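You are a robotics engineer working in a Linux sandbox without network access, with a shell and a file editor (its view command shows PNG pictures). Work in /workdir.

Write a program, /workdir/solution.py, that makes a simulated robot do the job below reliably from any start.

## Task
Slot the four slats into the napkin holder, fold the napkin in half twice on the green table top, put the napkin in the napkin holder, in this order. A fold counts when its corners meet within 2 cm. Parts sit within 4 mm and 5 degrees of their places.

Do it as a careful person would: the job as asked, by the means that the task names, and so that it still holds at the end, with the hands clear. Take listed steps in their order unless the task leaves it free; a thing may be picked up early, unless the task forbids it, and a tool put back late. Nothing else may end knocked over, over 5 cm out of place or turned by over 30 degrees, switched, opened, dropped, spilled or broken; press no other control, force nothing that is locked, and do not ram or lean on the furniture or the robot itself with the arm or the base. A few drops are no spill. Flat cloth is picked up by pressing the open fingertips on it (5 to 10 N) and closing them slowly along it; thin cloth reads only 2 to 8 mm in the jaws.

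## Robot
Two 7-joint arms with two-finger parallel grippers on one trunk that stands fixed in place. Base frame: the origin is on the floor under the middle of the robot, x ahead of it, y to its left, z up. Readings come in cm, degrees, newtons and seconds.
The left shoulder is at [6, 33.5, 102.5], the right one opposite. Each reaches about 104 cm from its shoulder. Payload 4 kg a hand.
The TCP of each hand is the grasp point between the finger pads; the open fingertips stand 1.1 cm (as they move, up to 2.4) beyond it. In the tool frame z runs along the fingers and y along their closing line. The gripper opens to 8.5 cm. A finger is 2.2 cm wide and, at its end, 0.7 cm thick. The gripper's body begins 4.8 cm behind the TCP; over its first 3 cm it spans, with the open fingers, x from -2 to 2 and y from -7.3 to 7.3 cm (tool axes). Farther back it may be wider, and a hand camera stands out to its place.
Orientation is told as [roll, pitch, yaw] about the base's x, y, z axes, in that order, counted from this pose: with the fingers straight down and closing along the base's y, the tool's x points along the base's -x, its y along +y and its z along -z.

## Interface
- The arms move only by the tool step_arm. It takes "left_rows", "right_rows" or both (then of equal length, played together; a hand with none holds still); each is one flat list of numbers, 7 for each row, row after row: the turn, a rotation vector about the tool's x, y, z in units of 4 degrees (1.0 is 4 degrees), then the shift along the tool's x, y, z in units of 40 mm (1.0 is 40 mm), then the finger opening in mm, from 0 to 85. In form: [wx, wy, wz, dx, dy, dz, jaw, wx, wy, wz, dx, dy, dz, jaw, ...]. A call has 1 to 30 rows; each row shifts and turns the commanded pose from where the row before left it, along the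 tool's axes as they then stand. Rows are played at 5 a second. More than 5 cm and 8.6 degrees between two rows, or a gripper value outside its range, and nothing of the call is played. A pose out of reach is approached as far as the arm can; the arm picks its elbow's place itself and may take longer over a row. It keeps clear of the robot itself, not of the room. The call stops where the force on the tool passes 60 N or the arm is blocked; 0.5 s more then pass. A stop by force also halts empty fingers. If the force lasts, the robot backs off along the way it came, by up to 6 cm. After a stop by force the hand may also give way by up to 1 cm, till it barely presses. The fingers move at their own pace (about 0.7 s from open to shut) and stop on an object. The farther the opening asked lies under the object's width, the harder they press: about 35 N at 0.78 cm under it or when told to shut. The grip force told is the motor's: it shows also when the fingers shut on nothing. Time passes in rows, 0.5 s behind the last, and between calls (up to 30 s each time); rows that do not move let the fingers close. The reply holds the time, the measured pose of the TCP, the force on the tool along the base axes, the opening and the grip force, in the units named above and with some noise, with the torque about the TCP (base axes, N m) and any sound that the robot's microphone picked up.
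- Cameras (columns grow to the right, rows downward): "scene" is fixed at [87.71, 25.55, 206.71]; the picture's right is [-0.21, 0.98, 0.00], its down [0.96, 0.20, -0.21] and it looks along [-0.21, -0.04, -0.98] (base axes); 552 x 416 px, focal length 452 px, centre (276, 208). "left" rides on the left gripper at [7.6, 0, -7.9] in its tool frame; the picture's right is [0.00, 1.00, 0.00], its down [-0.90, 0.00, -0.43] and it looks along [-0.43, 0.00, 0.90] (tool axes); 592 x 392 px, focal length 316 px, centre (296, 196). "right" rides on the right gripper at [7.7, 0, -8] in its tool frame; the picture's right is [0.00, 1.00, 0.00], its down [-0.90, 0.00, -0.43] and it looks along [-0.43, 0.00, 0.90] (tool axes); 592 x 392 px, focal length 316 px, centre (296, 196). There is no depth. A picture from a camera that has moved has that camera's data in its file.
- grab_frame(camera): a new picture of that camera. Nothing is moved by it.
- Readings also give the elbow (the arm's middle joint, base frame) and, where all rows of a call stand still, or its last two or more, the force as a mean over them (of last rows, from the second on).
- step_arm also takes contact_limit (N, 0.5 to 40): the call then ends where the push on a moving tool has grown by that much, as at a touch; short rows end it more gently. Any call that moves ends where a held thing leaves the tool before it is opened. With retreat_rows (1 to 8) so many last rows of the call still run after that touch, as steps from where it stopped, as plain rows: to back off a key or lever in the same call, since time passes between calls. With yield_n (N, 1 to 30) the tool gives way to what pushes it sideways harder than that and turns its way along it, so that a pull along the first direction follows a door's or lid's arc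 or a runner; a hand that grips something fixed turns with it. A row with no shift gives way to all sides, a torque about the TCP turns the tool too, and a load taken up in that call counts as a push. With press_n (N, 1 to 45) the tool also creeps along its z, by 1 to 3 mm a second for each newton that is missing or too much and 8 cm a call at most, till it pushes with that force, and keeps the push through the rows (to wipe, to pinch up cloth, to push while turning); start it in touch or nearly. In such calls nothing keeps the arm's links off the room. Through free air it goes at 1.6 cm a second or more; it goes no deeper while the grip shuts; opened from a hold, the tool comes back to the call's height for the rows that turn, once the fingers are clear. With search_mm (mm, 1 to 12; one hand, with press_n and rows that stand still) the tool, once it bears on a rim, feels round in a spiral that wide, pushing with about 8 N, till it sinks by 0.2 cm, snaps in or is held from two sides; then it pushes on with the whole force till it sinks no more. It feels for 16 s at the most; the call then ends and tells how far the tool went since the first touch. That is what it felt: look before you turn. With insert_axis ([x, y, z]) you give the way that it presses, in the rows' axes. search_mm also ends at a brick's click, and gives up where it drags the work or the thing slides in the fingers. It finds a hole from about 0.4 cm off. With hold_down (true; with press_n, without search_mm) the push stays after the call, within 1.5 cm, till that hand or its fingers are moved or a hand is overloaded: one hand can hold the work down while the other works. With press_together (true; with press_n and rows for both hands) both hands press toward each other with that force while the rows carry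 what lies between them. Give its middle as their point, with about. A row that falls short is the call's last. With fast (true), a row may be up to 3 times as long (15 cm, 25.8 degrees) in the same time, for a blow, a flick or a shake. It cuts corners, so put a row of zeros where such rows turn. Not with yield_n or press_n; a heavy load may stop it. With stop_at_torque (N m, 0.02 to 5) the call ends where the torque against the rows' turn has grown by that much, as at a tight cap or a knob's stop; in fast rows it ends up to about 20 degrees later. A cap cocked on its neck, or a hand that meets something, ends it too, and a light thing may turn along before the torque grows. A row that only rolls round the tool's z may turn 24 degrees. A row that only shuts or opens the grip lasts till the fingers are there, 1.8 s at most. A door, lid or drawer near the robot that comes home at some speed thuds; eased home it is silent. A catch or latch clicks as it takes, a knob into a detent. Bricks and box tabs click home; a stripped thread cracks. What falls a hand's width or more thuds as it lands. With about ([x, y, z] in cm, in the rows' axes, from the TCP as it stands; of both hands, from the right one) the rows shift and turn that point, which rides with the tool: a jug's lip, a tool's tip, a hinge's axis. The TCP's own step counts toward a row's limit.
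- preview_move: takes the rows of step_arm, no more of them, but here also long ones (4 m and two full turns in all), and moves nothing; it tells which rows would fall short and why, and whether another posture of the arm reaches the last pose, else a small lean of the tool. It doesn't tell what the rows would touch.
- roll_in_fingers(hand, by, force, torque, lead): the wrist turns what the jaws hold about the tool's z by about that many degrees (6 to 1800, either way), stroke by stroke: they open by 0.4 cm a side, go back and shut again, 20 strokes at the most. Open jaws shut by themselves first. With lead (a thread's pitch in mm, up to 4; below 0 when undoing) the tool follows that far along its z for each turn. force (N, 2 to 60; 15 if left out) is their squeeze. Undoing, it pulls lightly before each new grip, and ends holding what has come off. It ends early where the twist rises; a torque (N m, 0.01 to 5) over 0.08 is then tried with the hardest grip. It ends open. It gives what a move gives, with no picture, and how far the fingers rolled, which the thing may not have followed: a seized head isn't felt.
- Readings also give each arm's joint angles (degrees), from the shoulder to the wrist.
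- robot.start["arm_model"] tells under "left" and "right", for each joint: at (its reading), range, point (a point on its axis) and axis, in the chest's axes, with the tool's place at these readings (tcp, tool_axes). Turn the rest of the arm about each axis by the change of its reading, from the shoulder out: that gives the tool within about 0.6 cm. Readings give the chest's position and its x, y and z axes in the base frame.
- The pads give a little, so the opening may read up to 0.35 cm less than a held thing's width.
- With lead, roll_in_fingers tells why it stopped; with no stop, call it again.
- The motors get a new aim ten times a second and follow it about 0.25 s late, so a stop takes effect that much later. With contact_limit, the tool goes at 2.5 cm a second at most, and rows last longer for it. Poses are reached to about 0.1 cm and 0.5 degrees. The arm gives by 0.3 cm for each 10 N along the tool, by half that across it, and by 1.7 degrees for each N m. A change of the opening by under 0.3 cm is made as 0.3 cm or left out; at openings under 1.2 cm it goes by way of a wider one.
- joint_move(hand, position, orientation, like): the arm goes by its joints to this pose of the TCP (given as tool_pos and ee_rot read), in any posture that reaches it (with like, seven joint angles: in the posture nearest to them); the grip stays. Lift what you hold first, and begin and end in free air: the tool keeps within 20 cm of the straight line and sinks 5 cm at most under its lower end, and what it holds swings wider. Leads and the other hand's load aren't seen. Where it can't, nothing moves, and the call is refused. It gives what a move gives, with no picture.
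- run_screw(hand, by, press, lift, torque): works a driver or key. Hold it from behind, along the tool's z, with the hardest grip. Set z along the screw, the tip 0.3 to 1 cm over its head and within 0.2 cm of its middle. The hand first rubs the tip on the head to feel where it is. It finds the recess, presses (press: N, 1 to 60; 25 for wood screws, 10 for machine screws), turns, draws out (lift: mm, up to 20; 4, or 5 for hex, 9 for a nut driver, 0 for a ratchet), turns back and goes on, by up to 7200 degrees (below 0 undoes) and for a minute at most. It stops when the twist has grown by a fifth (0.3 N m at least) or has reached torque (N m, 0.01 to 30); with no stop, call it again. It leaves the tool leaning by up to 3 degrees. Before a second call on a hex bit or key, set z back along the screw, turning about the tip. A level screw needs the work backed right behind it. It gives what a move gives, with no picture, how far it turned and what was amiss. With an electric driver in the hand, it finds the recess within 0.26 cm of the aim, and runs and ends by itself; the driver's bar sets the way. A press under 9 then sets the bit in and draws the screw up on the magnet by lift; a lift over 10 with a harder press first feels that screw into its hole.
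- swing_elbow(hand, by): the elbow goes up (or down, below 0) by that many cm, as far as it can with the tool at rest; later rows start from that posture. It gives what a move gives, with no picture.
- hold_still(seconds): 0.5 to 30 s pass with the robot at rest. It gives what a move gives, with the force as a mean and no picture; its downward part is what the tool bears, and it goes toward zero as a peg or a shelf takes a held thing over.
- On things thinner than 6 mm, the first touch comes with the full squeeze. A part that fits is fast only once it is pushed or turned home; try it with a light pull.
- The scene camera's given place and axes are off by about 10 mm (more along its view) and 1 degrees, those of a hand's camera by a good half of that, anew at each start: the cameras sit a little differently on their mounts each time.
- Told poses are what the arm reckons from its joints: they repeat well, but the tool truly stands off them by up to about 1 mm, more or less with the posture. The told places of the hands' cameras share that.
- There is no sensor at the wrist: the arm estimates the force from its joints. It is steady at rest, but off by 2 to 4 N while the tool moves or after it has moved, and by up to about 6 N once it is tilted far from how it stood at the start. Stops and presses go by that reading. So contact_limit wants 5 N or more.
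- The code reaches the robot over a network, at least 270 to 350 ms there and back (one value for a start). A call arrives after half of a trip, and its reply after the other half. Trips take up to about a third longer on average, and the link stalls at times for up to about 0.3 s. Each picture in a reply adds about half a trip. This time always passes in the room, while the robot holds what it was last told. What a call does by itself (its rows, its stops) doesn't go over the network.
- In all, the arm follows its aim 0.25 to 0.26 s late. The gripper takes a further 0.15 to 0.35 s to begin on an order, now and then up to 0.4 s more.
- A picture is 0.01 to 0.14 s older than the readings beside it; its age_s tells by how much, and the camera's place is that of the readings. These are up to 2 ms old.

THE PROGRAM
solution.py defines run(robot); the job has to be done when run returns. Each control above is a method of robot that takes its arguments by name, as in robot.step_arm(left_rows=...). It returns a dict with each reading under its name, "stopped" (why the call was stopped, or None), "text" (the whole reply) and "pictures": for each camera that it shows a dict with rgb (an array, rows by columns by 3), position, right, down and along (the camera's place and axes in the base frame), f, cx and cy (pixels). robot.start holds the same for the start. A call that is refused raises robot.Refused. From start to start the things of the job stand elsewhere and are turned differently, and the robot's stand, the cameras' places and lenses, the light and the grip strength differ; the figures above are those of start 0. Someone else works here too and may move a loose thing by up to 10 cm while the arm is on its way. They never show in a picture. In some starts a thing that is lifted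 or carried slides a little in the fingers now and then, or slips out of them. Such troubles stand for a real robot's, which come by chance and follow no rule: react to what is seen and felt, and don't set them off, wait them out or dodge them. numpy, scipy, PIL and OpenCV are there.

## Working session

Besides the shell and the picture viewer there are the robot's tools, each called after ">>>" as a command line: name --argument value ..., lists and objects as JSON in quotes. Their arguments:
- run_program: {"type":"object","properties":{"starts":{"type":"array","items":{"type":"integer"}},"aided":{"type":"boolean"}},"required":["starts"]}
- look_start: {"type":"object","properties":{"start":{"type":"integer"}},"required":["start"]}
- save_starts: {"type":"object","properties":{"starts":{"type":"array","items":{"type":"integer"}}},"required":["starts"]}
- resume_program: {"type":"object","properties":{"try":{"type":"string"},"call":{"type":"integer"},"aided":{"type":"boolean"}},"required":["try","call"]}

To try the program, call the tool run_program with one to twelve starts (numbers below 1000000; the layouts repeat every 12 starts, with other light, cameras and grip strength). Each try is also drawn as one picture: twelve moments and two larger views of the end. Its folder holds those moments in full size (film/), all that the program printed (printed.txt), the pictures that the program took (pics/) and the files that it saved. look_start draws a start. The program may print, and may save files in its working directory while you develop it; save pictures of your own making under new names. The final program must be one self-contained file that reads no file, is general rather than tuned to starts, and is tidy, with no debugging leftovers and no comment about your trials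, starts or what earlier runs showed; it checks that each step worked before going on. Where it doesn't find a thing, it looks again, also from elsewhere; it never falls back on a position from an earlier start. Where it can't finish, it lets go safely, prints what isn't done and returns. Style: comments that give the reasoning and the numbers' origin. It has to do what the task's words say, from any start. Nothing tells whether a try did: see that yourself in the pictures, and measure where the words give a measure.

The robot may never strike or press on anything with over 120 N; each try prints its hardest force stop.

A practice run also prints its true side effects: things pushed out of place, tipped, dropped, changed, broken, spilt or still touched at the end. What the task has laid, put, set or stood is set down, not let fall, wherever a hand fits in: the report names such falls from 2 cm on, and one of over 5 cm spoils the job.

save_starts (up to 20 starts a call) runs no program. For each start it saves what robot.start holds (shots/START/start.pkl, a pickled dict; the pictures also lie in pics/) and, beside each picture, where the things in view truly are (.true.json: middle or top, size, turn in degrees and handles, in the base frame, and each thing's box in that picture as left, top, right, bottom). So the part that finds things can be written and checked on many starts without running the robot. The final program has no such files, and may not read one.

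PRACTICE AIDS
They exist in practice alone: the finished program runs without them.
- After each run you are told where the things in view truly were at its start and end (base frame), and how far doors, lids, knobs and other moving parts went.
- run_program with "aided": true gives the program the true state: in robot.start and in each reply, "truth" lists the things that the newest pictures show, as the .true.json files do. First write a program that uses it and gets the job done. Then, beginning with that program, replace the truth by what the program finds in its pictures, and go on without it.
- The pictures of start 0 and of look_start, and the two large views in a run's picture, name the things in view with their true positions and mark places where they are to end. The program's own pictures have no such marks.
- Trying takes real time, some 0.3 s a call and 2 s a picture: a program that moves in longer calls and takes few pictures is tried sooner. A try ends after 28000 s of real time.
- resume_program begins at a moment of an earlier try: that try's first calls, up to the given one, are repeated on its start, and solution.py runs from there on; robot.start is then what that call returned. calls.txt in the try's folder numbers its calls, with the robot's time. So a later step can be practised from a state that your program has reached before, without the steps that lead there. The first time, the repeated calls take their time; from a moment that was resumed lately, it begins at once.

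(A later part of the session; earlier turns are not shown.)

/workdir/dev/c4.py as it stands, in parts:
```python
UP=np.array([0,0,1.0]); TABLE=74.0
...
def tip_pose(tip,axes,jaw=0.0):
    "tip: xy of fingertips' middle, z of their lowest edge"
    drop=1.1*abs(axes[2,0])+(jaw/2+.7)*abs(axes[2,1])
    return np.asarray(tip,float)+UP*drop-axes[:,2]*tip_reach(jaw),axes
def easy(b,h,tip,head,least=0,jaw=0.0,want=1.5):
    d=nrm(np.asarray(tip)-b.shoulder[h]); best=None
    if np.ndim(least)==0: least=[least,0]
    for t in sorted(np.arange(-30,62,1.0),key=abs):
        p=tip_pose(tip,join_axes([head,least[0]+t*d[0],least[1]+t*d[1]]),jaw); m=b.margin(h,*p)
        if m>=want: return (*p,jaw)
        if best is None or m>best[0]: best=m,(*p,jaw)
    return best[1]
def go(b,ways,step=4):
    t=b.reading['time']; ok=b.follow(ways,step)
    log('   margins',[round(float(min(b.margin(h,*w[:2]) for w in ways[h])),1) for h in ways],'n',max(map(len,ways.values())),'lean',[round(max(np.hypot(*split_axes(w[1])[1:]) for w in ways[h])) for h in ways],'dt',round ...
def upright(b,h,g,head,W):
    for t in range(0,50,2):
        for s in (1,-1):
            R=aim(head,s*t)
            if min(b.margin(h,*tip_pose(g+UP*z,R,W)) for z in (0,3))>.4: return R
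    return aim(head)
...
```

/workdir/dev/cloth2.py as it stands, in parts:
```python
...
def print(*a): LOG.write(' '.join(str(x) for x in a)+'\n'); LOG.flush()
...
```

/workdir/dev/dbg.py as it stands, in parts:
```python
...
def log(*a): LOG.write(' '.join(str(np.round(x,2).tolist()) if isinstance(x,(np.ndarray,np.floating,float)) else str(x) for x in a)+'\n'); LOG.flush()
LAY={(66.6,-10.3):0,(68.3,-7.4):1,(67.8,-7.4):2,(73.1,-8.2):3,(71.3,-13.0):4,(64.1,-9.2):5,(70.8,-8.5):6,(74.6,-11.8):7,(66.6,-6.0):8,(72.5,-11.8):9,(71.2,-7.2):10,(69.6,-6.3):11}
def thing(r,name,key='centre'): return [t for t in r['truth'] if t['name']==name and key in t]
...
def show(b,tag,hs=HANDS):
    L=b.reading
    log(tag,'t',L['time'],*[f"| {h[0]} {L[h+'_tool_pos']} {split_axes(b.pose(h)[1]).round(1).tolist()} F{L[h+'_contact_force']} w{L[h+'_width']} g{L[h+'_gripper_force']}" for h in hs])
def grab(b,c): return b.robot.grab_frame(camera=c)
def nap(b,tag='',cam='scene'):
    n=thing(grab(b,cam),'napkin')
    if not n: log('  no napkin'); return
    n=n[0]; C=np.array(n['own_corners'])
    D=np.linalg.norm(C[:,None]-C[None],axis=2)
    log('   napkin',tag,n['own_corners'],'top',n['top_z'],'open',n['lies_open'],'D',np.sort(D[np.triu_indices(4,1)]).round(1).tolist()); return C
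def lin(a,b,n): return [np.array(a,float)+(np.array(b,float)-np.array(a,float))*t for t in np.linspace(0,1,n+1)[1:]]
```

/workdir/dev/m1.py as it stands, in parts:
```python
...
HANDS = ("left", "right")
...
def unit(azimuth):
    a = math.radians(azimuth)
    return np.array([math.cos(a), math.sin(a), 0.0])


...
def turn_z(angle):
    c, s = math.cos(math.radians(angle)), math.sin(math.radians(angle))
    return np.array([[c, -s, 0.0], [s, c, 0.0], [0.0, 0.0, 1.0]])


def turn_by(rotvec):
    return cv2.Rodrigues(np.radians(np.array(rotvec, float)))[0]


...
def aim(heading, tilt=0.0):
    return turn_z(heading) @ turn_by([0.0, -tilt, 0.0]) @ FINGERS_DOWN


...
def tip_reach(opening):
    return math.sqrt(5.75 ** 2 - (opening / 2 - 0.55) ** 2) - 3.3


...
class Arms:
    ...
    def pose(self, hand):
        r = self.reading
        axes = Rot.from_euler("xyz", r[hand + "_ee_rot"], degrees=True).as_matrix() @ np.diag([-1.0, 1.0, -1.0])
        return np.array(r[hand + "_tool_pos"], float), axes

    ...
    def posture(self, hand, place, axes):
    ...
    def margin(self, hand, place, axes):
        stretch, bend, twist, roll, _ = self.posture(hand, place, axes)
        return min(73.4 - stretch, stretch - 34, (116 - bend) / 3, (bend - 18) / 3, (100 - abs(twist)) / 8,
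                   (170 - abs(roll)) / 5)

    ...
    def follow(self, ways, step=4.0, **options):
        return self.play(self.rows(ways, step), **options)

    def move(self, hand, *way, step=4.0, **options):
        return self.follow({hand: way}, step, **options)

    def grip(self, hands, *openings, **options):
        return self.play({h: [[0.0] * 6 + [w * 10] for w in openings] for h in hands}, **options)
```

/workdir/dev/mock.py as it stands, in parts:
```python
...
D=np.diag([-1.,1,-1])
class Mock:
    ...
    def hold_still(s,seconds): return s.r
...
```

```bash
cd /workdir && cut -c1-230 runs/014_start3/log.txt; cut -c1-200 runs/014_start5/log.txt
```

```text
left 41 30 0 [28.0, 28.0, -164.0, 91.0, 15.0] every row is in reach
left 41 30 -15 [32.0, 30.0, -112.0, 126.0, 30.0] every row is in reach
left 41 30 -30 [38.0, 42.0, -78.0, 149.0, 39.0] every row is in reach
left 41 30 -45 [45.0, 59.0, -62.0, 160.0, 44.0] every row is in reach
left 41 45 0 [22.0, 68.0, -165.0, 81.0, 20.0] left hand would fall short: row 1 (row 1: joint 4 at its end (1 is at the shoulder); short by 1.9 cm and 4.0 degrees; no clear posture reaches the last pose from here; it does with the
left 41 45 -15 [27.0, 55.0, -131.0, 91.0, 37.0] every row is in reach
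left 41 45 -30 [35.0, 52.0, -96.0, 114.0, 46.0] every row is in reach
left 41 45 -45 [43.0, 62.0, -73.0, 134.0, 49.0] every row is in reach
left 41 60 0 [20.0, 107.0, -156.0, 69.0, 26.0] left hand would fall short: row 1 (row 1: joint 4 at its end (1 is at the shoulder); short by 6.9 cm and 18.0 degrees; no clear posture reaches the last pose from here; it does with t
left 41 60 -15 [26.0, 79.0, -128.0, 70.0, 45.0] every row is in reach
left 41 60 -30 [34.0, 66.0, -101.0, 90.0, 52.0] every row is in reach
left 41 60 -45 [42.0, 69.0, -78.0, 112.0, 53.0] every row is in reach
left 27 30 0 [28.0, 28.0, 166.0, 89.0, -13.0] every row is in reach
left 27 30 -15 [28.0, 34.0, -148.0, 114.0, 4.0] every row is in reach
left 27 30 -30 [31.0, 41.0, -112.0, 131.0, 19.0] every row is in reach
left 27 30 -45 [37.0, 52.0, -86.0, 145.0, 28.0] every row is in reach
left 27 45 0 [22.0, 69.0, 167.0, 98.0, -18.0] left hand would fall short: row 1 (row 1: joint 4 at its end (1 is at the shoulder); short by 4.5 cm and 7.0 degrees; no clear posture reaches the last pose from here; it does with the
left 27 45 -15 [22.0, 72.0, -160.0, 92.0, 6.0] left hand would fall short: row 1 (row 1: joint 4 at its end (1 is at the shoulder); short by 3.3 cm and 5.0 degrees; no clear posture reaches the last pose from here; it does with th
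left 27 45 -30 [27.0, 63.0, -128.0, 98.0, 23.0] every row is in reach
left 27 45 -45 [34.0, 61.0, -98.0, 115.0, 32.0] every row is in reach
left 27 60 0 [20.0, 109.0, 159.0, 109.0, -23.0] left hand would fall short: row 1 (row 1: joint 4 at its end (1 is at the shoulder); short by 10.3 cm and 21.0 degrees; no clear posture reaches the last pose from here; it does with
left 27 60 -15 [20.0, 111.0, -157.0, 77.0, 8.0] left hand would fall short: row 1 (row 1: joint 4 at its end (1 is at the shoulder); short by 9.0 cm and 19.0 degrees; no clear posture reaches the last pose from here; it does with 
left 27 60 -30 [26.0, 85.0, -127.0, 74.0, 28.0] every row is in reach
left 27 60 -45 [33.0, 72.0, -102.0, 91.0, 36.0] every row is in reach
right 11 30 0 [52.0, 32.0, -54.0, -14.0, 58.0] every row is in reach
right 11 30 15 [45.0, 14.0, -109.0, -64.0, 52.0] every row is in reach
right 11 45 0 [49.0, 40.0, -85.0, -51.0, 65.0] every row is in reach
right 11 45 15 [42.0, 36.0, -130.0, -89.0, 59.0] every row is in reach
right 11 60 0 [48.0, 56.0, -98.0, -70.0, 71.0] every row is in reach
right 11 60 15 [41.0, 59.0, -130.0, -95.0, 66.0] every row is in reach
right 27 30 0 [66.0, 53.0, -35.0, 5.0, 66.0] every row is in reach
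right 27 30 15 [59.0, 25.0, -46.0, -7.0, 62.0] every row is in reach
right 27 45 0 [64.0, 52.0, -58.0, -20.0, 71.0] every row is in reach
right 27 45 15 [56.0, 32.0, -89.0, -49.0, 68.0] every row is in reach
right 27 60 0 [63.0, 60.0, -77.0, -39.0, 76.0] every row is in reach
right 27 60 15 [56.0, 49.0, -106.0, -66.0, 73.0] every row is in reach
right 41 30 0 [79.0, 81.0, -28.0, 18.0, 70.0] right hand would fall short: row 1 (row 1: joint 4 at its end (1 is at the shoulder); short by 7.0 cm and 6.0 degrees; no clear posture reaches the last pose from here; it does with th
right 41 30 15 [72.0, 50.0, -26.0, 14.0, 67.0] every row is in reach
right 41 30 30 [65.0, 17.0, -33.0, 6.0, 63.0] every row is in reach
right 41 45 0 [77.0, 77.0, -44.0, 9.0, 75.0] right hand would fall short: row 1 (row 1: joint 4 at its end (1 is at the shoulder); short by 3.7 cm and 4.0 degrees; no clear posture reaches the last pose from here; it does with the
right 41 45 15 [69.0, 44.0, -55.0, -10.0, 72.0] every row is in reach
right 41 45 30 [63.0, 22.0, -95.0, -51.0, 68.0] every row is in reach
right 41 60 0 [77.0, 76.0, -61.0, -2.0, 79.0] right hand would fall short: row 1 (row 1: joint 4 at its end (1 is at the shoulder); short by 2.8 cm and 4.0 degrees; no clear posture reaches the last pose from here; it does with th
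right 41 60 15 [69.0, 50.0, -79.0, -30.0, 76.0] every row is in reach
right 41 60 30 [62.0, 38.0, -116.0, -66.0, 72.0] every row is in reach
   margins [9.1, 2.8] n 2 lean [0, 0] dt 2.8
pressed t 13.0 | l [59.84, 40.3, 76.53] [-89.9, 0.2, 0.3] F[-1.1, 0.9, 6.1] w0.0 g27.8 | r [59.71, 11.12, 76.51] [89.7, 0.3, -0.0] F[-1.7, -0.7, 5.5] w0.0 g29.9
at 1 t 15.0 | l [55.5, 40.21, 76.51] [-89.9, 0.5, 0.3] F[2.4, 0.3, 7.1] w0.0 g26.9 | r [55.61, 11.16, 76.54] [89.7, 0.6, 0.1] F[1.2, -0.1, 6.4] w0.0 g29.6
   napkin o1 [[49.6, 41.7, 74.1], [49.6, 9.6, 74.0], [81.9, 8.8, 74.1], [81.9, 41.2, 74.1]] top 74.2 open 1.0 D [32.1, 32.3, 32.3, 32.4, 45.2, 46.1]
at 1.6 t 16.5 | l [54.86, 40.24, 76.52] [-89.9, 0.3, 0.3] F[2.1, -0.2, 5.5] w0.0 g27.1 | r [55.02, 11.21, 76.53] [89.7, 0.6, 0.1] F[1.3, -0.7, 7.0] w0.0 g29.3
   napkin o1.6 [[48.9, 41.7, 74.0], [49.1, 9.6, 74.0], [81.3, 8.9, 74.1], [81.2, 41.3, 74.1]] top 74.2 open 1.0 D [32.1, 32.2, 32.3, 32.4, 45.1, 46.1]
at 2.2 t 18.0 | l [54.27, 40.29, 76.52] [-89.9, 0.4, 0.3] F[2.0, 0.3, 5.9] w0.0 g26.9 | r [54.35, 11.16, 76.52] [89.7, 0.5, 0.1] F[2.6, -0.7, 6.1] w0.0 g29.5
   napkin o2.2 [[48.4, 41.8, 73.7], [48.4, 9.6, 73.7], [80.6, 8.9, 74.1], [80.6, 41.2, 74.1]] top 74.2 open 1.0 D [32.2, 32.2, 32.2, 32.3, 45.1, 46.0]
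at 2.8 t 19.6 | l [53.69, 40.24, 76.54] [-89.9, 0.3, 0.3] F[2.3, 0.6, 5.4] w0.0 g26.7 | r [53.74, 11.2, 76.52] [89.7, 0.5, 0.1] F[3.0, 0.5, 5.4] w0.0 g29.8
   napkin o2.8 [[47.9, 41.7, 73.3], [47.9, 9.6, 73.5], [80.0, 8.8, 74.1], [80.0, 41.2, 74.1]] top 74.1 open 1.0 D [32.1, 32.1, 32.1, 32.4, 45.0, 46.0]
at 3.4 t 21.1 | l [53.0, 40.29, 76.53] [-89.9, 0.3, 0.3] F[2.6, -0.4, 4.7] w0.0 g27.0 | r [53.12, 11.13, 76.52] [89.7, 0.5, 0.1] F[2.8, 1.3, 5.4] w0.0 g29.8
   napkin o3.4 [[47.9, 41.8, 72.4], [47.6, 9.6, 72.7], [79.4, 8.9, 74.1], [79.4, 41.2, 74.1]] top 74.3 open 1.0 D [31.6, 31.8, 32.2, 32.3, 44.9, 45.6]
at 4.0 t 22.6 | l [52.6, 40.26, 76.53] [-89.9, 0.5, 0.4] F[3.3, -0.5, 7.2] w0.0 g26.6 | r [52.56, 11.23, 76.52] [89.7, 0.5, 0.1] F[2.0, 0.9, 6.1] w0.0 g29.2
   napkin o4.0 [[48.4, 41.6, 71.3], [48.0, 9.8, 71.4], [78.8, 8.8, 74.1], [78.9, 41.2, 74.1]] top 74.5 open 1.0 D [30.6, 30.9, 31.8, 32.4, 44.1, 44.8]
   napkin free [[48.4, 41.7, 71.2], [48.0, 9.7, 71.2], [78.7, 8.9, 74.1], [78.7, 41.2, 74.1]] top 74.5 open 1.0 D [30.4, 30.8, 32.0, 32.3, 44.1, 44.7]
```

```bash
cd /workdir && python3 - <<'E'
s=open('dev/m1.py').read()
s=s.replace("""min(73.4 - stretch, stretch - 34, (116 - bend) / 3, (bend - 18) / 3, (100 - abs(twist)) / 8,""","""min(73.4 - stretch, stretch - 26, (116 - bend) / 3, (bend - 18) / 3, (135 - abs(twist)) / 8,""")
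open('dev/m1.py','w').write(s)
E
cat > dev/e15.py <<'E'
X=np.array([1.,0,0]); Y=np.array([0,1.,0]); RIM=50.3; SG={'left':.5,'right':-.5}
def rim_axes(head,t,s): return turn_by([0,-t,0])@turn_by([s,0,0])@aim(head)
def at(tip,R,w=0.0): return (np.asarray(tip,float)-R[:,2]*tip_reach(w),R,w)
def lead(R):
    "from the middle of the fingertips' line to its leading corner, within the plane across y"
    d=R[:,2]*[1,0,1]; d/=np.linalg.norm(d); return d*1.1*abs(R[:,0]@d)
def upward(R): return R[:,1]*np.sign(R[2,1])
def scoop(b,ys,R,tag):
    P={h:np.array([RIM-.2,ys[h],74.5])-lead(R[h]) for h in ys}
    def low(h,dx,dz,w): return at(P[h]+[dx,0,dz]+upward(R[h])*w/2,R[h],w)
    go(b,{h:[low(h,-5,3,7),low(h,-4.2,-3.6,7),low(h,-1.4,-3.4,7)] for h in ys},2.5)
    b.follow({h:[low(h,-1.4*k,-3.4*k,7*k) for k in np.linspace(1,0,10)[1:]]+[low(h,0,0,0)]*3 for h in ys}); show(b,'closed',ys)
    nap(b,tag,list(ys)[0]); return P
def drag(b,G,D,H,F,tag):
    R={h:upright(b,h,G[h],H[h],0) for h in G}
    go(b,{h:[(*tip_pose(G[h]+UP*5,R[h]),0),(*tip_pose(G[h]+UP*.5,R[h]),0)] for h in G},3)
    b.grip(G,0,0,0,0,0,0,press_n=F); pp={h:b.pose(h) for h in G}
    b.follow({h:[(pp[h][0]+D[h],pp[h][1])] for h in G},.8,press_n=F); show(b,'dragged',G); pp={h:b.pose(h) for h in G}
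    b.follow({h:[(pp[h][0]+UP*1.5,pp[h][1]),(pp[h][0]-pp[h][1][:,2]*7,pp[h][1],6)] for h in G},2)
    return nap(b,tag,list(G)[0])
def sweep(b,h,pin,u,head,W,F):
    g=np.array([*(pin-u*W/2)[:2],74.0]); R=upright(b,h,g,head,W)
    go(b,{h:[(*tip_pose(g+UP*8,R,W),W),(*tip_pose(g+UP*2,R,W),W)]},3)
    b.follow({h:[(*tip_pose(g+UP*.3,R,W),W)]},1)
    b.grip([h],*[W]*5,press_n=F); p,R=b.pose(h)
    b.follow({h:[(p+u*(W-w)/2,R,w) for w in list(np.linspace(W,0,int(W/.55)+1)[1:])+[0,0]]},press_n=F); show(b,'closed',[h]); p,R=b.pose(h)
    t=p+R[:,2]*2.42; t[2]=74.1; return t
def slide_off(b,hands):
    pp={h:b.pose(h) for h in hands}; W={}
    for h in hands:
        p,R=pp[h]; p=p+upward(R)*.8
        W[h]=[(p,R,1.6),(p,R,1.6),(p,R,1.6),(p-X*1,R),(p-X*2,R),(p-X*3,R),(p-X*4,R),(p-X*5+UP*2,R,5),(p-X*3+UP*8,R,5)]
    b.follow(W)
def run(robot):
    b=Arms(robot); mock='mock' in robot.start
    Hd=thing(robot.start,'napkin holder')[0]
    L=LAY[tuple(Hd['centre'][:2])]
    drape,F,test4={0:(0,6,1),1:(1,6,0),2:(0,12,1),3:(2,6,0),4:(3,6,0),5:(0,3,1),7:(1,6,0),9:(0,20,0)}[L]; OV=2.7; hem=OV-.2
    log('variant',L,drape,F,test4)
    C=np.array(thing(robot.start,'napkin')[0]['own_corners']); c=C.mean(0)
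    def corner(sx,sy): return C[np.argmax((C-c)@[sx,sy,0])]
    E={'left':corner(-1,1)-Y*1.6,'right':corner(-1,-1)+Y*1.6}; H={'left':-90,'right':90}
    b.follow({'left':[([50,45,98],aim(-90,0))],'right':[([50,5,98],aim(90,10))]})
    C=drag(b,{h:E[h]+X*4.5 for h in E},{h:X*(RIM-OV-E[h][0]) for h in E},H,6,'rim')
    c=C.mean(0); R={'left':rim_axes(-90,45,-30),'right':rim_axes(90,45,0)}
    P=scoop(b,{'left':corner(-1,1)[1]-1.8,'right':corner(-1,-1)[1]+1.6},R,'f1got'); grab(b,'right')
    yc=(P['left'][1]+P['right'][1])/2; y1=26.5; Lh=32.3-hem
    def ways(keys): return {h:[at(P[h]+[k[0]+.2,k[1]-yc-.2*SG[h],k[2]-.5],R[h]) for k in keys] for h in HANDS}
    k0=[-.2,yc,.5]
    if not drape:
        e=4.0; k2=[e-2.5,y1,Lh+2]; k3=[e+19,y1,Lh-17.65]
        go(b,ways(lin(k0,[3,yc,18],9)+lin([3,yc,18],k2,9))); nap(b,'f1hang','left')
        go(b,ways(lin(k2,k3,22)))
    else:
        S=Lh-OV; k2=[-3,y1,Lh+2]; k3=[16.5,y1,S-14]; ka=[-2,y1,S+.3]; kb={1:[7,y1,S-2],2:[6,y1,S-1],3:[6,y1,S-3.2]}[drape]
        go(b,ways(lin(k0,[2,yc,18],9)+lin([2,yc,18],k2,9)+lin(k2,ka,4))); robot.hold_still(seconds=1); nap(b,'f1hang','left')
        go(b,ways(lin(ka,[3,y1,S-.2],5)+lin([3,y1,S-.2],kb,4)+lin(kb,k3,16)))
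    C=nap(b,'f1half','left'); grab(b,'right')
    if mock: C=np.array([[RIM-2.7,y1+16,74],[RIM-2.7,y1-16,74],[70,0,80],[70,0,80]])
    low=C[np.argsort(C[:,2])[:2]]; low=low[np.argsort(-low[:,1])]; W={}
    ex=np.where(low[:,0]<RIM,RIM-np.hypot(RIM-low[:,0],74.1-low[:,2]),low[:,0])
    for i,h in enumerate(HANDS):
        p0=P[h]+[k3[0]+.2,k3[1]-yc,k3[2]-.5]; p2=np.array([ex[i]+hem,low[i,1]+(-1.8,1.6)[i],74.7 if drape else 74.8])-lead(R[h]); p1=p2+UP*1.2
        W[h]=[at(p,R[h]) for p in [p0+(p1-p0)*t+(UP-X)*.707*4*t*(1-t) for t in np.linspace(0,1,15)[1:]]+lin(p1,p2,2)]
    go(b,W); nap(b,'f1down','left'); grab(b,'right')
    slide_off(b,HANDS); C=nap(b,'f1','left'); grab(b,'right')
    if mock: C=np.array([[RIM-2.7,y1+16,74],[RIM-2.7,y1-16,74]]*2)
    def ends(C):
        o=np.argsort(-C[:,1]); D=C.copy(); D[:,0]=np.where(C[:,0]<RIM,RIM-np.hypot(RIM-C[:,0],74.1-C[:,2]),C[:,0]); D[:,2]=74.1
        return D[o[:2]],D[o[2:]]
    A,B=ends(C)
    if not drape:
        E={'left':A.mean(0)-Y*2,'right':B.mean(0)+Y*2}
        C2=drag(b,{h:E[h]+X*4.5 for h in E},{h:X*(RIM-OV-E[h][0]) for h in E},H,F,'f1rim')
        if not mock: A,B=ends(C2)
    # fold 2
    a=A.mean(0); R0=rim_axes(90,45,20); yl=A[:,1].min()-1.5
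    b.move('left',([62,52,92],aim(0),5))
    b.move('right',at([44,20,84],rim_axes(90,45,5),7))
    pl=sweep(b,'left',a+X*13.6-Y*3.3,-Y,0,4.6,12)
    pr=scoop(b,{'right':yl},{'right':R0},'f2got')['right']
    d0=np.array([.7071,0,-.7071]); m=(a[1]+B[:,1].mean())/2
    def arc(p,q,k): return p+(q-p)*k+UP*abs(q[1]-p[1])*.40*(1-abs(2*k-1)**1.5)
    def both(ks,ql,qr,n): return {'left':[at(arc(pl,ql,k),aim(0)) for k in ks],'right':[at(arc(pr,qr,k),turn_by(d0*180*k)@R0) for k in ks]}
    def targets(B): return pl+(B.mean(0)-a)*[1,0,0]+Y*(B[:,1].mean()+a[1]-2*pl[1])+UP*.5, pr+(B.mean(0)-a)*[1,0,0]+Y*(B[:,1].mean()+a[1]-2*pr[1])+UP*.35
    ks=np.linspace(0,1,27)[1:]
    go(b,both(ks[:17],*targets(B),0)); C=nap(b,'f2half','right'); grab(b,'left')
    if not mock: B=ends(C)[1]
    go(b,both(ks[17:],*targets(B),0)); nap(b,'f2down','right'); grab(b,'left')
    p,Rl=b.pose('left')
    b.follow({'left':[(p-Y*w/2,Rl,w) for w in (1.3,2.2,3.1,4,4.6,4.6)]+[(p-Y*2.3+UP*3,Rl),(p+Y*4+UP*12,Rl)]})
    slide_off(b,['right']); C=nap(b,'f2','right'); grab(b,'left')
    if mock: C=np.array([B[0]]*4)
    if np.ptp(C[:,:2],axis=0).max()>4: return
    S=np.vstack(ends(C)); s=S.mean(0)
    if test4:
        G={'left':s+[6,13,0],'right':s+[6,2.2,0]}; b.move('left',([60,35,88],aim(90),0))
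        for d,tag in ((4,'f2in'),(-4,'f2out')):
            for h in G:
                drag(b,{h:G[h]},{h:X*d},{'left':90,'right':-90},F,tag); G[h]=G[h]+X*d
                break
            break
        return
    R={'left':rim_axes(-90,40,-30),'right':rim_axes(-90,40,0)}
    b.follow({'left':[at([50,s[1]+22,86],R['left'],7)],'right':[at([46,s[1],84],R['right'],7)]})
    P=scoop(b,{'left':s[1]+13.8,'right':S[:,1].max()+1.4},R,'f3got'); grab(b,'right')
    c=(P['left']+P['right'])/2; turn=-55+(Hd['yaw']+55)%90; u3=unit(turn); hc=np.array([*Hd['centre'][:2],75.0])
    def ways(keys): return {h:[at(k[:3]+turn_z(k[3])@(P[h]-c),turn_z(k[3])@rim_axes(-90,k[4],(k[5] if h=='left' else 0))) for k in keys] for h in HANDS}
    k0=[*c,0,40,-30];k1=[*(c+X*5+UP*13),0,40,-30];k1b=[*(c+X*6+UP*20),0,40,-30];k2=[*(hc+u3*7.5+UP*19),turn,35,-30];k3=[*(hc+u3*7.5+UP*14.5),turn,35,-30];k4=[*(hc-u3*5.2+UP*2.4),turn,20,-22];k5=[*(hc-u3*5.2+UP*1.0),turn,20,-22]
    go(b,ways(lin(k0,k1,8)+lin(k1,k1b,3))); nap(b,'f3hang','left')
    go(b,ways(lin(k1b,k2,18)+lin(k2,k3,3))); nap(b,'f3over','left')
    go(b,ways(lin(k3,k4,14)+lin(k4,k5,2))); nap(b,'f3down','left')
    pp={h:b.pose(h) for h in HANDS}
    b.follow({h:[(pp[h][0],pp[h][1],1.6)]*3+[(pp[h][0]-pp[h][1][:,2]*k,pp[h][1]) for k in (1,2,3,4,8,12)] for h in HANDS})
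    nap(b,'f3','left'); grab(b,'right')
E
cat dev/m1.py dev/dbg.py dev/c4.py dev/e15.py > solution.py && python3 dev/mock.py 0 1 2 3 4 5 7 9 | cut -c1-260
```

```text
0 ok 42 calls 150 s ['[7.3, 6.4]', '[4.5, 6.2]', '[-2.0, 6.7]', '[-2.0, 7.3]', '[0.5, 6.6]', '[5.8, 7.5]', '[10.3]', '[5.6]', '[10.0, 4.5]', '[11.3, -1.6]', '[6.7]']
1 ok 40 calls 160 s ['[10.9, 0.6]', '[5.4, 7.1]', '[-1.8, 7.5]', '[-0.9, 7.2]', '[2.1, 6.6]', '[10.3]', '[5.6]', '[10.0, 4.5]', '[11.3, -1.6]', '[-1.6, 4.5]', '[-0.6, -1.9]', '[-4.6, -0.9]', '[-4.6, 0.6]']
2 ok 42 calls 152 s ['[11.8, 0.5]', '[4.8, 6.4]', '[-2.0, 7.0]', '[-2.0, 7.3]', '[0.5, 6.6]', '[5.8, 7.5]', '[10.3]', '[5.5]', '[10.0, 4.5]', '[11.3, -1.6]', '[6.7]']
3 ok 40 calls 159 s ['[8.5, 4.1]', '[4.3, 6.0]', '[-1.8, 6.6]', '[-1.1, 7.2]', '[2.1, 6.5]', '[10.3]', '[5.5]', '[10.0, 4.5]', '[11.3, -1.6]', '[-1.6, 4.5]', '[-0.6, -1.9]', '[-1.8, -1.2]', '[1.9, 1.0]']
4 ok 40 calls 160 s ['[9.8, 0.8]', '[3.9, 5.7]', '[-1.8, 6.3]', '[-0.9, 7.2]', '[2.1, 6.5]', '[10.3]', '[5.6]', '[10.0, 4.5]', '[11.3, -1.6]', '[-1.7, 4.5]', '[-0.6, -1.9]', '[-5.7, -0.7]', '[1.1, 3.9]']
5 ok 42 calls 150 s ['[8.5, 4.1]', '[4.3, 6.0]', '[-2.0, 6.6]', '[-2.0, 7.2]', '[0.5, 6.6]', '[5.8, 7.5]', '[10.3]', '[5.5]', '[10.0, 4.6]', '[11.3, -1.6]', '[6.7]']
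7 ok 40 calls 158 s ['[7.3, 5.5]', '[4.7, 6.4]', '[-1.8, 7.0]', '[-0.9, 7.3]', '[2.1, 6.6]', '[10.3]', '[5.5]', '[10.0, 4.5]', '[11.3, -1.6]', '[-1.7, 4.5]', '[-0.6, -1.9]', '[-1.7, -1.1]', '[4.3, 4.4]']
9 ok 48 calls 190 s ['[8.5, 4.1]', '[4.3, 6.0]', '[-2.0, 6.6]', '[-2.0, 7.2]', '[0.5, 6.6]', '[5.8, 7.5]', '[10.3]', '[5.6]', '[10.0, 4.5]', '[11.3, -1.6]', '[-1.7, 4.5]', '[-0.6, -1.9]', '[-2.8, -0.8]', '[-2.1, 2.1]']
```

```bash
cd /workdir && python3 - <<'E'
s=open('dev/c4.py').read()
s=s.replace("""'dt',round(b.reading['time']-t,1))""","""'dt',round(b.reading['time']-t,1),*[(h[0],w[0].round().tolist(),np.round(b.posture(h,*w[:2])).tolist()) for h in ways for w in [min(ways[h],key=lambda w:b.margin(h,*w[:2]))] if b.margin(h,*w[:2])<1])""")
open('dev/c4.py','w').write(s)
E
cat dev/m1.py dev/dbg.py dev/c4.py dev/e15.py > solution.py && python3 dev/mock.py 4 | cut -c1-20; grep margins /tmp/mock/log.txt
```

```text
4 ok 40 calls 160 s 
   margins [9.8, 0.8] n 2 lean [0, 0] dt 2.9 ('r', [63.0, 10.0, 82.0], [73.0, 87.0, 0.0, 53.0, 37.0])
   margins [3.9, 5.7] n 3 lean [52, 45] dt 12.8
   margins [-1.8, 6.3] n 22 lean [52, 45] dt 5.3 ('l', [45.0, 42.0, 108.0], [40.0, 69.0, -58.0, 179.0, 50.0])
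   margins [-0.9, 7.2] n 25 lean [52, 45] dt 5.9 ('l', [51.0, 42.0, 103.0], [41.0, 60.0, -64.0, 175.0, 42.0])
   margins [2.1, 6.5] n 16 lean [52, 45] dt 4.1
   margins [10.3] n 2 lean [0] dt 2.3
   margins [5.6] n 3 lean [48] dt 3.7
   margins [10.0, 4.5] n 17 lean [0, 65] dt 8.6
   margins [11.3, -1.6] n 9 lean [0, 62] dt 14.9 ('r', [48.0, 16.0, 80.0], [63.0, 71.0, -59.0, 178.0, 72.0])
   margins [-1.7, 4.5] n 3 lean [48, 40] dt 2.9 ('l', [47.0, 25.0, 81.0], [24.0, 53.0, -127.0, 111.0, 17.0])
   margins [-0.6, -1.9] n 11 lean [48, 40] dt 12.8 ('l', [54.0, 26.0, 97.0], [35.0, 38.0, -85.0, 173.0, 13.0]) ('r', [54.0, 12.0, 94.0], [56.0, 46.0, -50.0, 179.0, 58.0])
   margins [-5.7, -0.7] n 21 lean [48, 40] dt 15.7 ('l', [65.0, 8.0, 96.0], [45.0, 1.0, 165.0, 109.0, -23.0]) ('r', [56.0, 10.0, 96.0], [56.0, 44.0, -47.0, -174.0, 55.0])
   margins [1.1, 3.9] n 16 lean [44, 34] dt 4.1
```

```bash
cd /workdir && python3 -c "
import pickle
s=pickle.load(open('shots/0/start.pkl','rb'))
m=s['arm_model']
for h in ('left','right'):
    x=m[h]; print(x if not isinstance(x,dict) else {k:v for k,v in x.items()})
" | cut -c1-1200; grep -h "joint 7\|joint 5\|joint 3\|joint 1" runs/*/log.txt | cut -c1-160 | sed 's/> [0-9.]*//' | sort | uniq | head
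```

```text
{'at': [-3.39, 19.75, 41.18, 78.35, -12.87, 86.63, -136.37], 'range': [[-175.0, 175.0], [-126.0, 126.0], [-175.0, 175.0], [2.0, 145.0], [-175.0, 175.0], [-117.0, 117.0], [-175.0, 175.0]], 'point': [[6.0, 33.0, -12.84], [5.97, 33.54, 0.0], [13.03, 34.59, 19.8], [20.55, 34.56, 39.46], [36.03, 48.46, 38.09], [43.7, 55.74, 37.46], [43.7, 55.73, 20.71]], 'axis': [[0.0, 0.0, -1.0], [-0.0591, 0.9983, 0.0], [0.3374, 0.02, 0.9412], [-0.6631, 0.7147, 0.2225], [0.7226, 0.6888, -0.0591], [-0.69, 0.7238, 0.0002], [-0.0004, -0.0001, -1.0]], 'slides': [False, False, False, False, False, False, False], 'tcp': [43.7, 55.73, 6.51], 'tool_axes': [[-1.0, 0.0001, 0.0004], [0.0001, 1.0, -0.0001], [-0.0004, -0.0001, -1.0]]}
{'at': [46.45, 19.92, 0.56, 74.06, -0.23, 86.01, 134.1], 'range': [[-175.0, 175.0], [-126.0, 126.0], [-175.0, 175.0], [2.0, 145.0], [-175.0, 175.0], [-117.0, 117.0], [-175.0, 175.0]], 'point': [[6.0, -33.0, -12.84], [6.39, -33.37, 0.0], [11.79, -28.62, 19.78], [16.27, -22.98, 39.56], [30.28, -7.6, 38.11], [37.62, 0.0, 37.37], [37.61, 0.02, 20.63]], 'axis': [[0.0, 0.0, 1.0], [-0.7247, 0.689, 0.0], [-0.2347, -0.2469, -0.9402], [-0.7183, 0.6957, -0.0033], [-0.6942, -0.7164, 0.0694], [-0.7181, 0.6959, 0.0006], [0.0003, -0.0006, 1.0]], 'slides': [False, False, False, False, False, False, False], 'tcp': [37.6, 0.03, 6.42], 'tool_axes': [[-1.0, 0.0, 0.0003], [0.0, 1.0, 0.0006], [-0.0003, 0.0006, -1.0]]}
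      right hand out of reach, approached as far as the arm can: row 1 (row 1: joint 7 at its end (1 is at the shoulder); short by 1.7 cm and 5.0 degrees)
      right hand out of reach, approached as far as the arm can: row 1 (row 1: joint 7 at its end (1 is at the shoulder); short by 2.9 cm and 6.0 degrees)
      right hand out of reach, approached as far as the arm can: row 1 (row 1: joint 7 at its end (1 is at the shoulder); short by 3.0 cm and 6.0 degrees
      right hand out of reach, approached as far as the arm can: row 23 (row 23: joint 7 at its end (1 is at the shoulder); short by 0.3 cm and 2.0 degree
      right hand out of reach, approached as far as the arm can: row 24 (row 24: joint 7 at its end (1 is at the shoulder); short by 0.9 cm and 3.0 degree
      right hand out of reach, approached as far as the arm can: row 4 (row 4: joint 7 at its end (1 is at the shoulder); short by 0.8 cm and 0.0 degrees
      right hand out of reach, approached as far as the arm can: row 4 (row 4: joint 7 at its end (1 is at the shoulder); short by 0.8 cm and 0.0 degrees)
      right hand out of reach, approached as far as the arm can: row 4 (row 4: joint 7 at its end (1 is at the shoulder); short by 1.0 cm and 0.0 degrees
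```

```bash
cd /workdir && python3 - <<'E'
s=open('dev/e15.py').read()
s=s.replace("low(h,-5,3,7),low(h,-4.2,-3.6,7),low(h,-1.4,-3.4,7)","low(h,-5,3,6.5),low(h,-4.0,-3.0,6.5),low(h,-1.2,-2.9,6.5)").replace("low(h,-1.4*k,-3.4*k,7*k)","low(h,-1.2*k,-2.9*k,6.5*k)")
s=s.replace("H={'left':-90,'right':90}\n    b.follow({'left':[([50,45,98],aim(-90,0))]","H={'left':90,'right':90}\n    b.follow({'left':[([50,45,98],aim(90,0))]")
s=s.replace("R={'left':rim_axes(-90,45,-30),'right':rim_axes(90,45,0)}","R={'left':rim_axes(90,33,-15),'right':rim_axes(90,33,0)}")
s=s.replace("R0=rim_axes(90,45,20)","R0=rim_axes(-90,38,22)").replace("at([44,20,84],rim_axes(90,45,5),7))","at([46,15,84],rim_axes(90,25,0),7),at([46,20,84],rim_axes(-90,38,22),7))").replace("d0=np.array([.7071,0,-.7071])","d0=np.array([.6157,0,-.788])")
s=s.replace("R={'left':rim_axes(-90,40,-30),'right':rim_axes(-90,40,0)}","R={'left':rim_axes(90,30,-25),'right':rim_axes(90,30,0)}")
s=s.replace("""{h:[at(k[:3]+turn_z(k[3])@(P[h]-c),turn_z(k[3])@rim_axes(-90,k[4],(k[5] if h=='left' else 0))) for k in keys] for h in HANDS}""",
"""{h:[easy(b,h,k[:3]+turn_z(k[3])@(P[h]-c),90+k[3],turn_z(k[3])@[k[4],(k[5] if h=='left' else k[6]),0]) for k in keys] for h in HANDS}""")
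s=s.replace("turn=-55+(Hd['yaw']+55)%90","turn=-50+(Hd['yaw']+50)%90")
s=s.replace("""k0=[*c,0,40,-30];k1=[*(c+X*5+UP*13),0,40,-30];k1b=[*(c+X*6+UP*20),0,40,-30];k2=[*(hc+u3*7.5+UP*19),turn,35,-30];k3=[*(hc+u3*7.5+UP*14.5),turn,35,-30];k4=[*(hc-u3*5.2+UP*2.4),turn,20,-22];k5=[*(hc-u3*5.2+UP*1.0),turn,20,-22]""",
"""k0=[*c,0,28,-26,0];k1=[*(c+X*5+UP*13),0,15,-20,4];k1b=[*(c+X*6+UP*20),0,10,-16,6];k2=[*(hc+u3*7.5+UP*19),turn,10,-16,6];k3=[*(hc+u3*7.5+UP*14.5),turn,10,-16,6];k4=[*(hc-u3*5.2+UP*2.2),turn,10,-16,6];k5=[*(hc-u3*5.2+UP*.7),turn,10,-16,6]""")
open('dev/e15.py','w').write(s)
E
cat dev/m1.py dev/dbg.py dev/c4.py dev/e15.py > solution.py && python3 dev/mock.py 0 1 2 3 5 7 9 4 | cut -c1-240; grep margins /tmp/mock/log.txt
```

```text
0 ok 34 calls 99 s ['[7.3, 6.4]', '[1.4, 4.7]', '[2.7, 5.5]', '[4.8, 5.3]', '[2.2, 5.2]', '[5.8, 7.5]', '[10.3]', '[-1.0]', '[10.0, 2.7]', '[11.3, 9.0]', '[6.7]']
1 ok 31 calls 109 s ['[10.9, 0.6]', '[2.6, 5.9]', '[3.9, 6.7]', '[4.1, 9.7]', '[2.1, 5.2]', '[10.3]', '[-1.0]', '[10.0, 2.7]', '[11.3, 9.0]', '[0.3, 4.6]', '[2.1, 5.5]', '[4.7, 1.5]', '[3.6, 2.5]']
2 ok 34 calls 102 s ['[11.8, 0.5]', '[1.7, 5.0]', '[3.0, 5.8]', '[4.8, 5.3]', '[2.2, 5.2]', '[5.8, 7.5]', '[10.3]', '[-1.0]', '[10.0, 2.7]', '[11.3, 9.0]', '[6.7]']
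3 ok 31 calls 108 s ['[8.5, 4.1]', '[1.2, 4.5]', '[2.5, 5.3]', '[4.1, 9.7]', '[2.1, 5.2]', '[10.3]', '[-1.0]', '[10.0, 2.7]', '[11.3, 9.0]', '[0.3, 4.6]', '[2.1, 5.5]', '[1.6, 2.8]', '[1.5, 5.2]']
5 ok 34 calls 100 s ['[8.5, 4.1]', '[1.2, 4.5]', '[2.5, 5.3]', '[4.8, 5.4]', '[2.2, 5.2]', '[5.8, 7.5]', '[10.3]', '[-1.0]', '[10.0, 2.7]', '[11.3, 9.1]', '[6.7]']
7 ok 31 calls 107 s ['[7.3, 5.5]', '[1.7, 5.0]', '[2.9, 5.8]', '[4.1, 9.6]', '[2.1, 5.2]', '[10.3]', '[-1.0]', '[10.0, 2.7]', '[11.3, 9.0]', '[0.3, 4.6]', '[2.1, 5.5]', '[1.6, 1.5]', '[1.5, 2.8]']
9 ok 36 calls 114 s ['[8.5, 4.1]', '[1.2, 4.5]', '[2.5, 5.3]', '[4.8, 5.4]', '[2.2, 5.2]', '[5.8, 7.5]', '[10.3]', '[-1.0]', '[10.0, 2.7]', '[11.3, 9.0]', '[0.3, 4.6]', '[2.1, 5.5]', '[1.5, 1.5]', '[1.5, 1.6]']
4 ok 31 calls 109 s ['[9.8, 0.8]', '[0.7, 4.1]', '[1.9, 4.9]', '[4.1, 9.7]', '[2.1, 5.2]', '[10.3]', '[-1.0]', '[10.0, 2.8]', '[11.3, 9.0]', '[0.3, 4.6]', '[2.1, 5.5]', '[2.6, 1.5]', '[1.1, 1.5]']
   margins [9.8, 0.8] n 2 lean [0, 0] dt 2.9 ('r', [63.0, 10.0, 82.0], [73.0, 87.0, 0.0, 53.0, 37.0])
   margins [0.7, 4.1] n 3 lean [36, 33] dt 3.1 ('l', [48.0, 39.0, 75.0], [29.0, 38.0, -129.0, -72.0, 28.0])
   margins [1.9, 4.9] n 22 lean [36, 33] dt 5.3
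   margins [4.1, 9.7] n 25 lean [36, 33] dt 5.9
   margins [2.1, 5.2] n 16 lean [36, 33] dt 4.1
   margins [10.3] n 2 lean [0] dt 2.3
   margins [-1.0] n 3 lean [43] dt 3.7 ('r', [50.0, 40.0, 75.0], [68.0, 31.0, -48.0, 175.0, 67.0])
   margins [10.0, 2.8] n 17 lean [0, 60] dt 8.6
   margins [11.3, 9.0] n 9 lean [0, 57] dt 4.5
   margins [0.3, 4.6] n 3 lean [38, 30] dt 2.9 ('l', [48.0, 25.0, 75.0], [28.0, 42.0, -133.0, -61.0, 9.0])
   margins [2.1, 5.5] n 11 lean [37, 26] dt 3.3
   margins [2.6, 1.5] n 21 lean [19, 20] dt 5.1
   margins [1.1, 1.5] n 16 lean [19, 16] dt 4.1
```

```bash
cd /workdir && python3 - <<'E'
s=open('dev/e15.py').read()
s=s.replace("R0=rim_axes(-90,38,22)","R0=rim_axes(-90,45,20)").replace("rim_axes(-90,38,22),7))","rim_axes(-90,45,10),7))".replace("-90,45,10","-90,45,20"))
s=s.replace("turn_by(d0*180*k)@R0","rim_axes(-90-180*k,45-7*k,20*(1-2*k))")
s=s.replace("at([46,15,84],rim_axes(90,25,0),7),at([46,20,84],rim_axes(-90,45,20),7))","at([46,30,84],rim_axes(90,45,0),7),at([46,36,84],rim_axes(-90,45,20),7))")
open('dev/e15.py','w').write(s)
E
cat dev/m1.py dev/dbg.py dev/c4.py dev/e15.py > solution.py && python3 dev/mock.py 4 | cut -c1-240; grep margins /tmp/mock/log.txt | sed -n 6,10p
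```

```text
4 ok 32 calls 110 s ['[9.8, 0.8]', '[0.7, 4.1]', '[1.9, 4.9]', '[4.1, 9.7]', '[2.1, 5.2]', '[10.3]', '[1.5]', '[10.0, 3.0]', '[11.3, 10.0]', '[0.3, 4.6]', '[2.1, 5.5]', '[2.6, 1.5]', '[1.1, 1.5]']
   margins [10.3] n 2 lean [0] dt 2.3
   margins [1.5] n 3 lean [48] dt 2.5
   margins [10.0, 3.0] n 17 lean [0, 48] dt 8.6
   margins [11.3, 10.0] n 9 lean [0, 42] dt 4.5
   margins [0.3, 4.6] n 3 lean [38, 30] dt 2.9 ('l', [48.0, 25.0, 75.0], [28.0, 42.0, -133.0, -61.0, 9.0])
```

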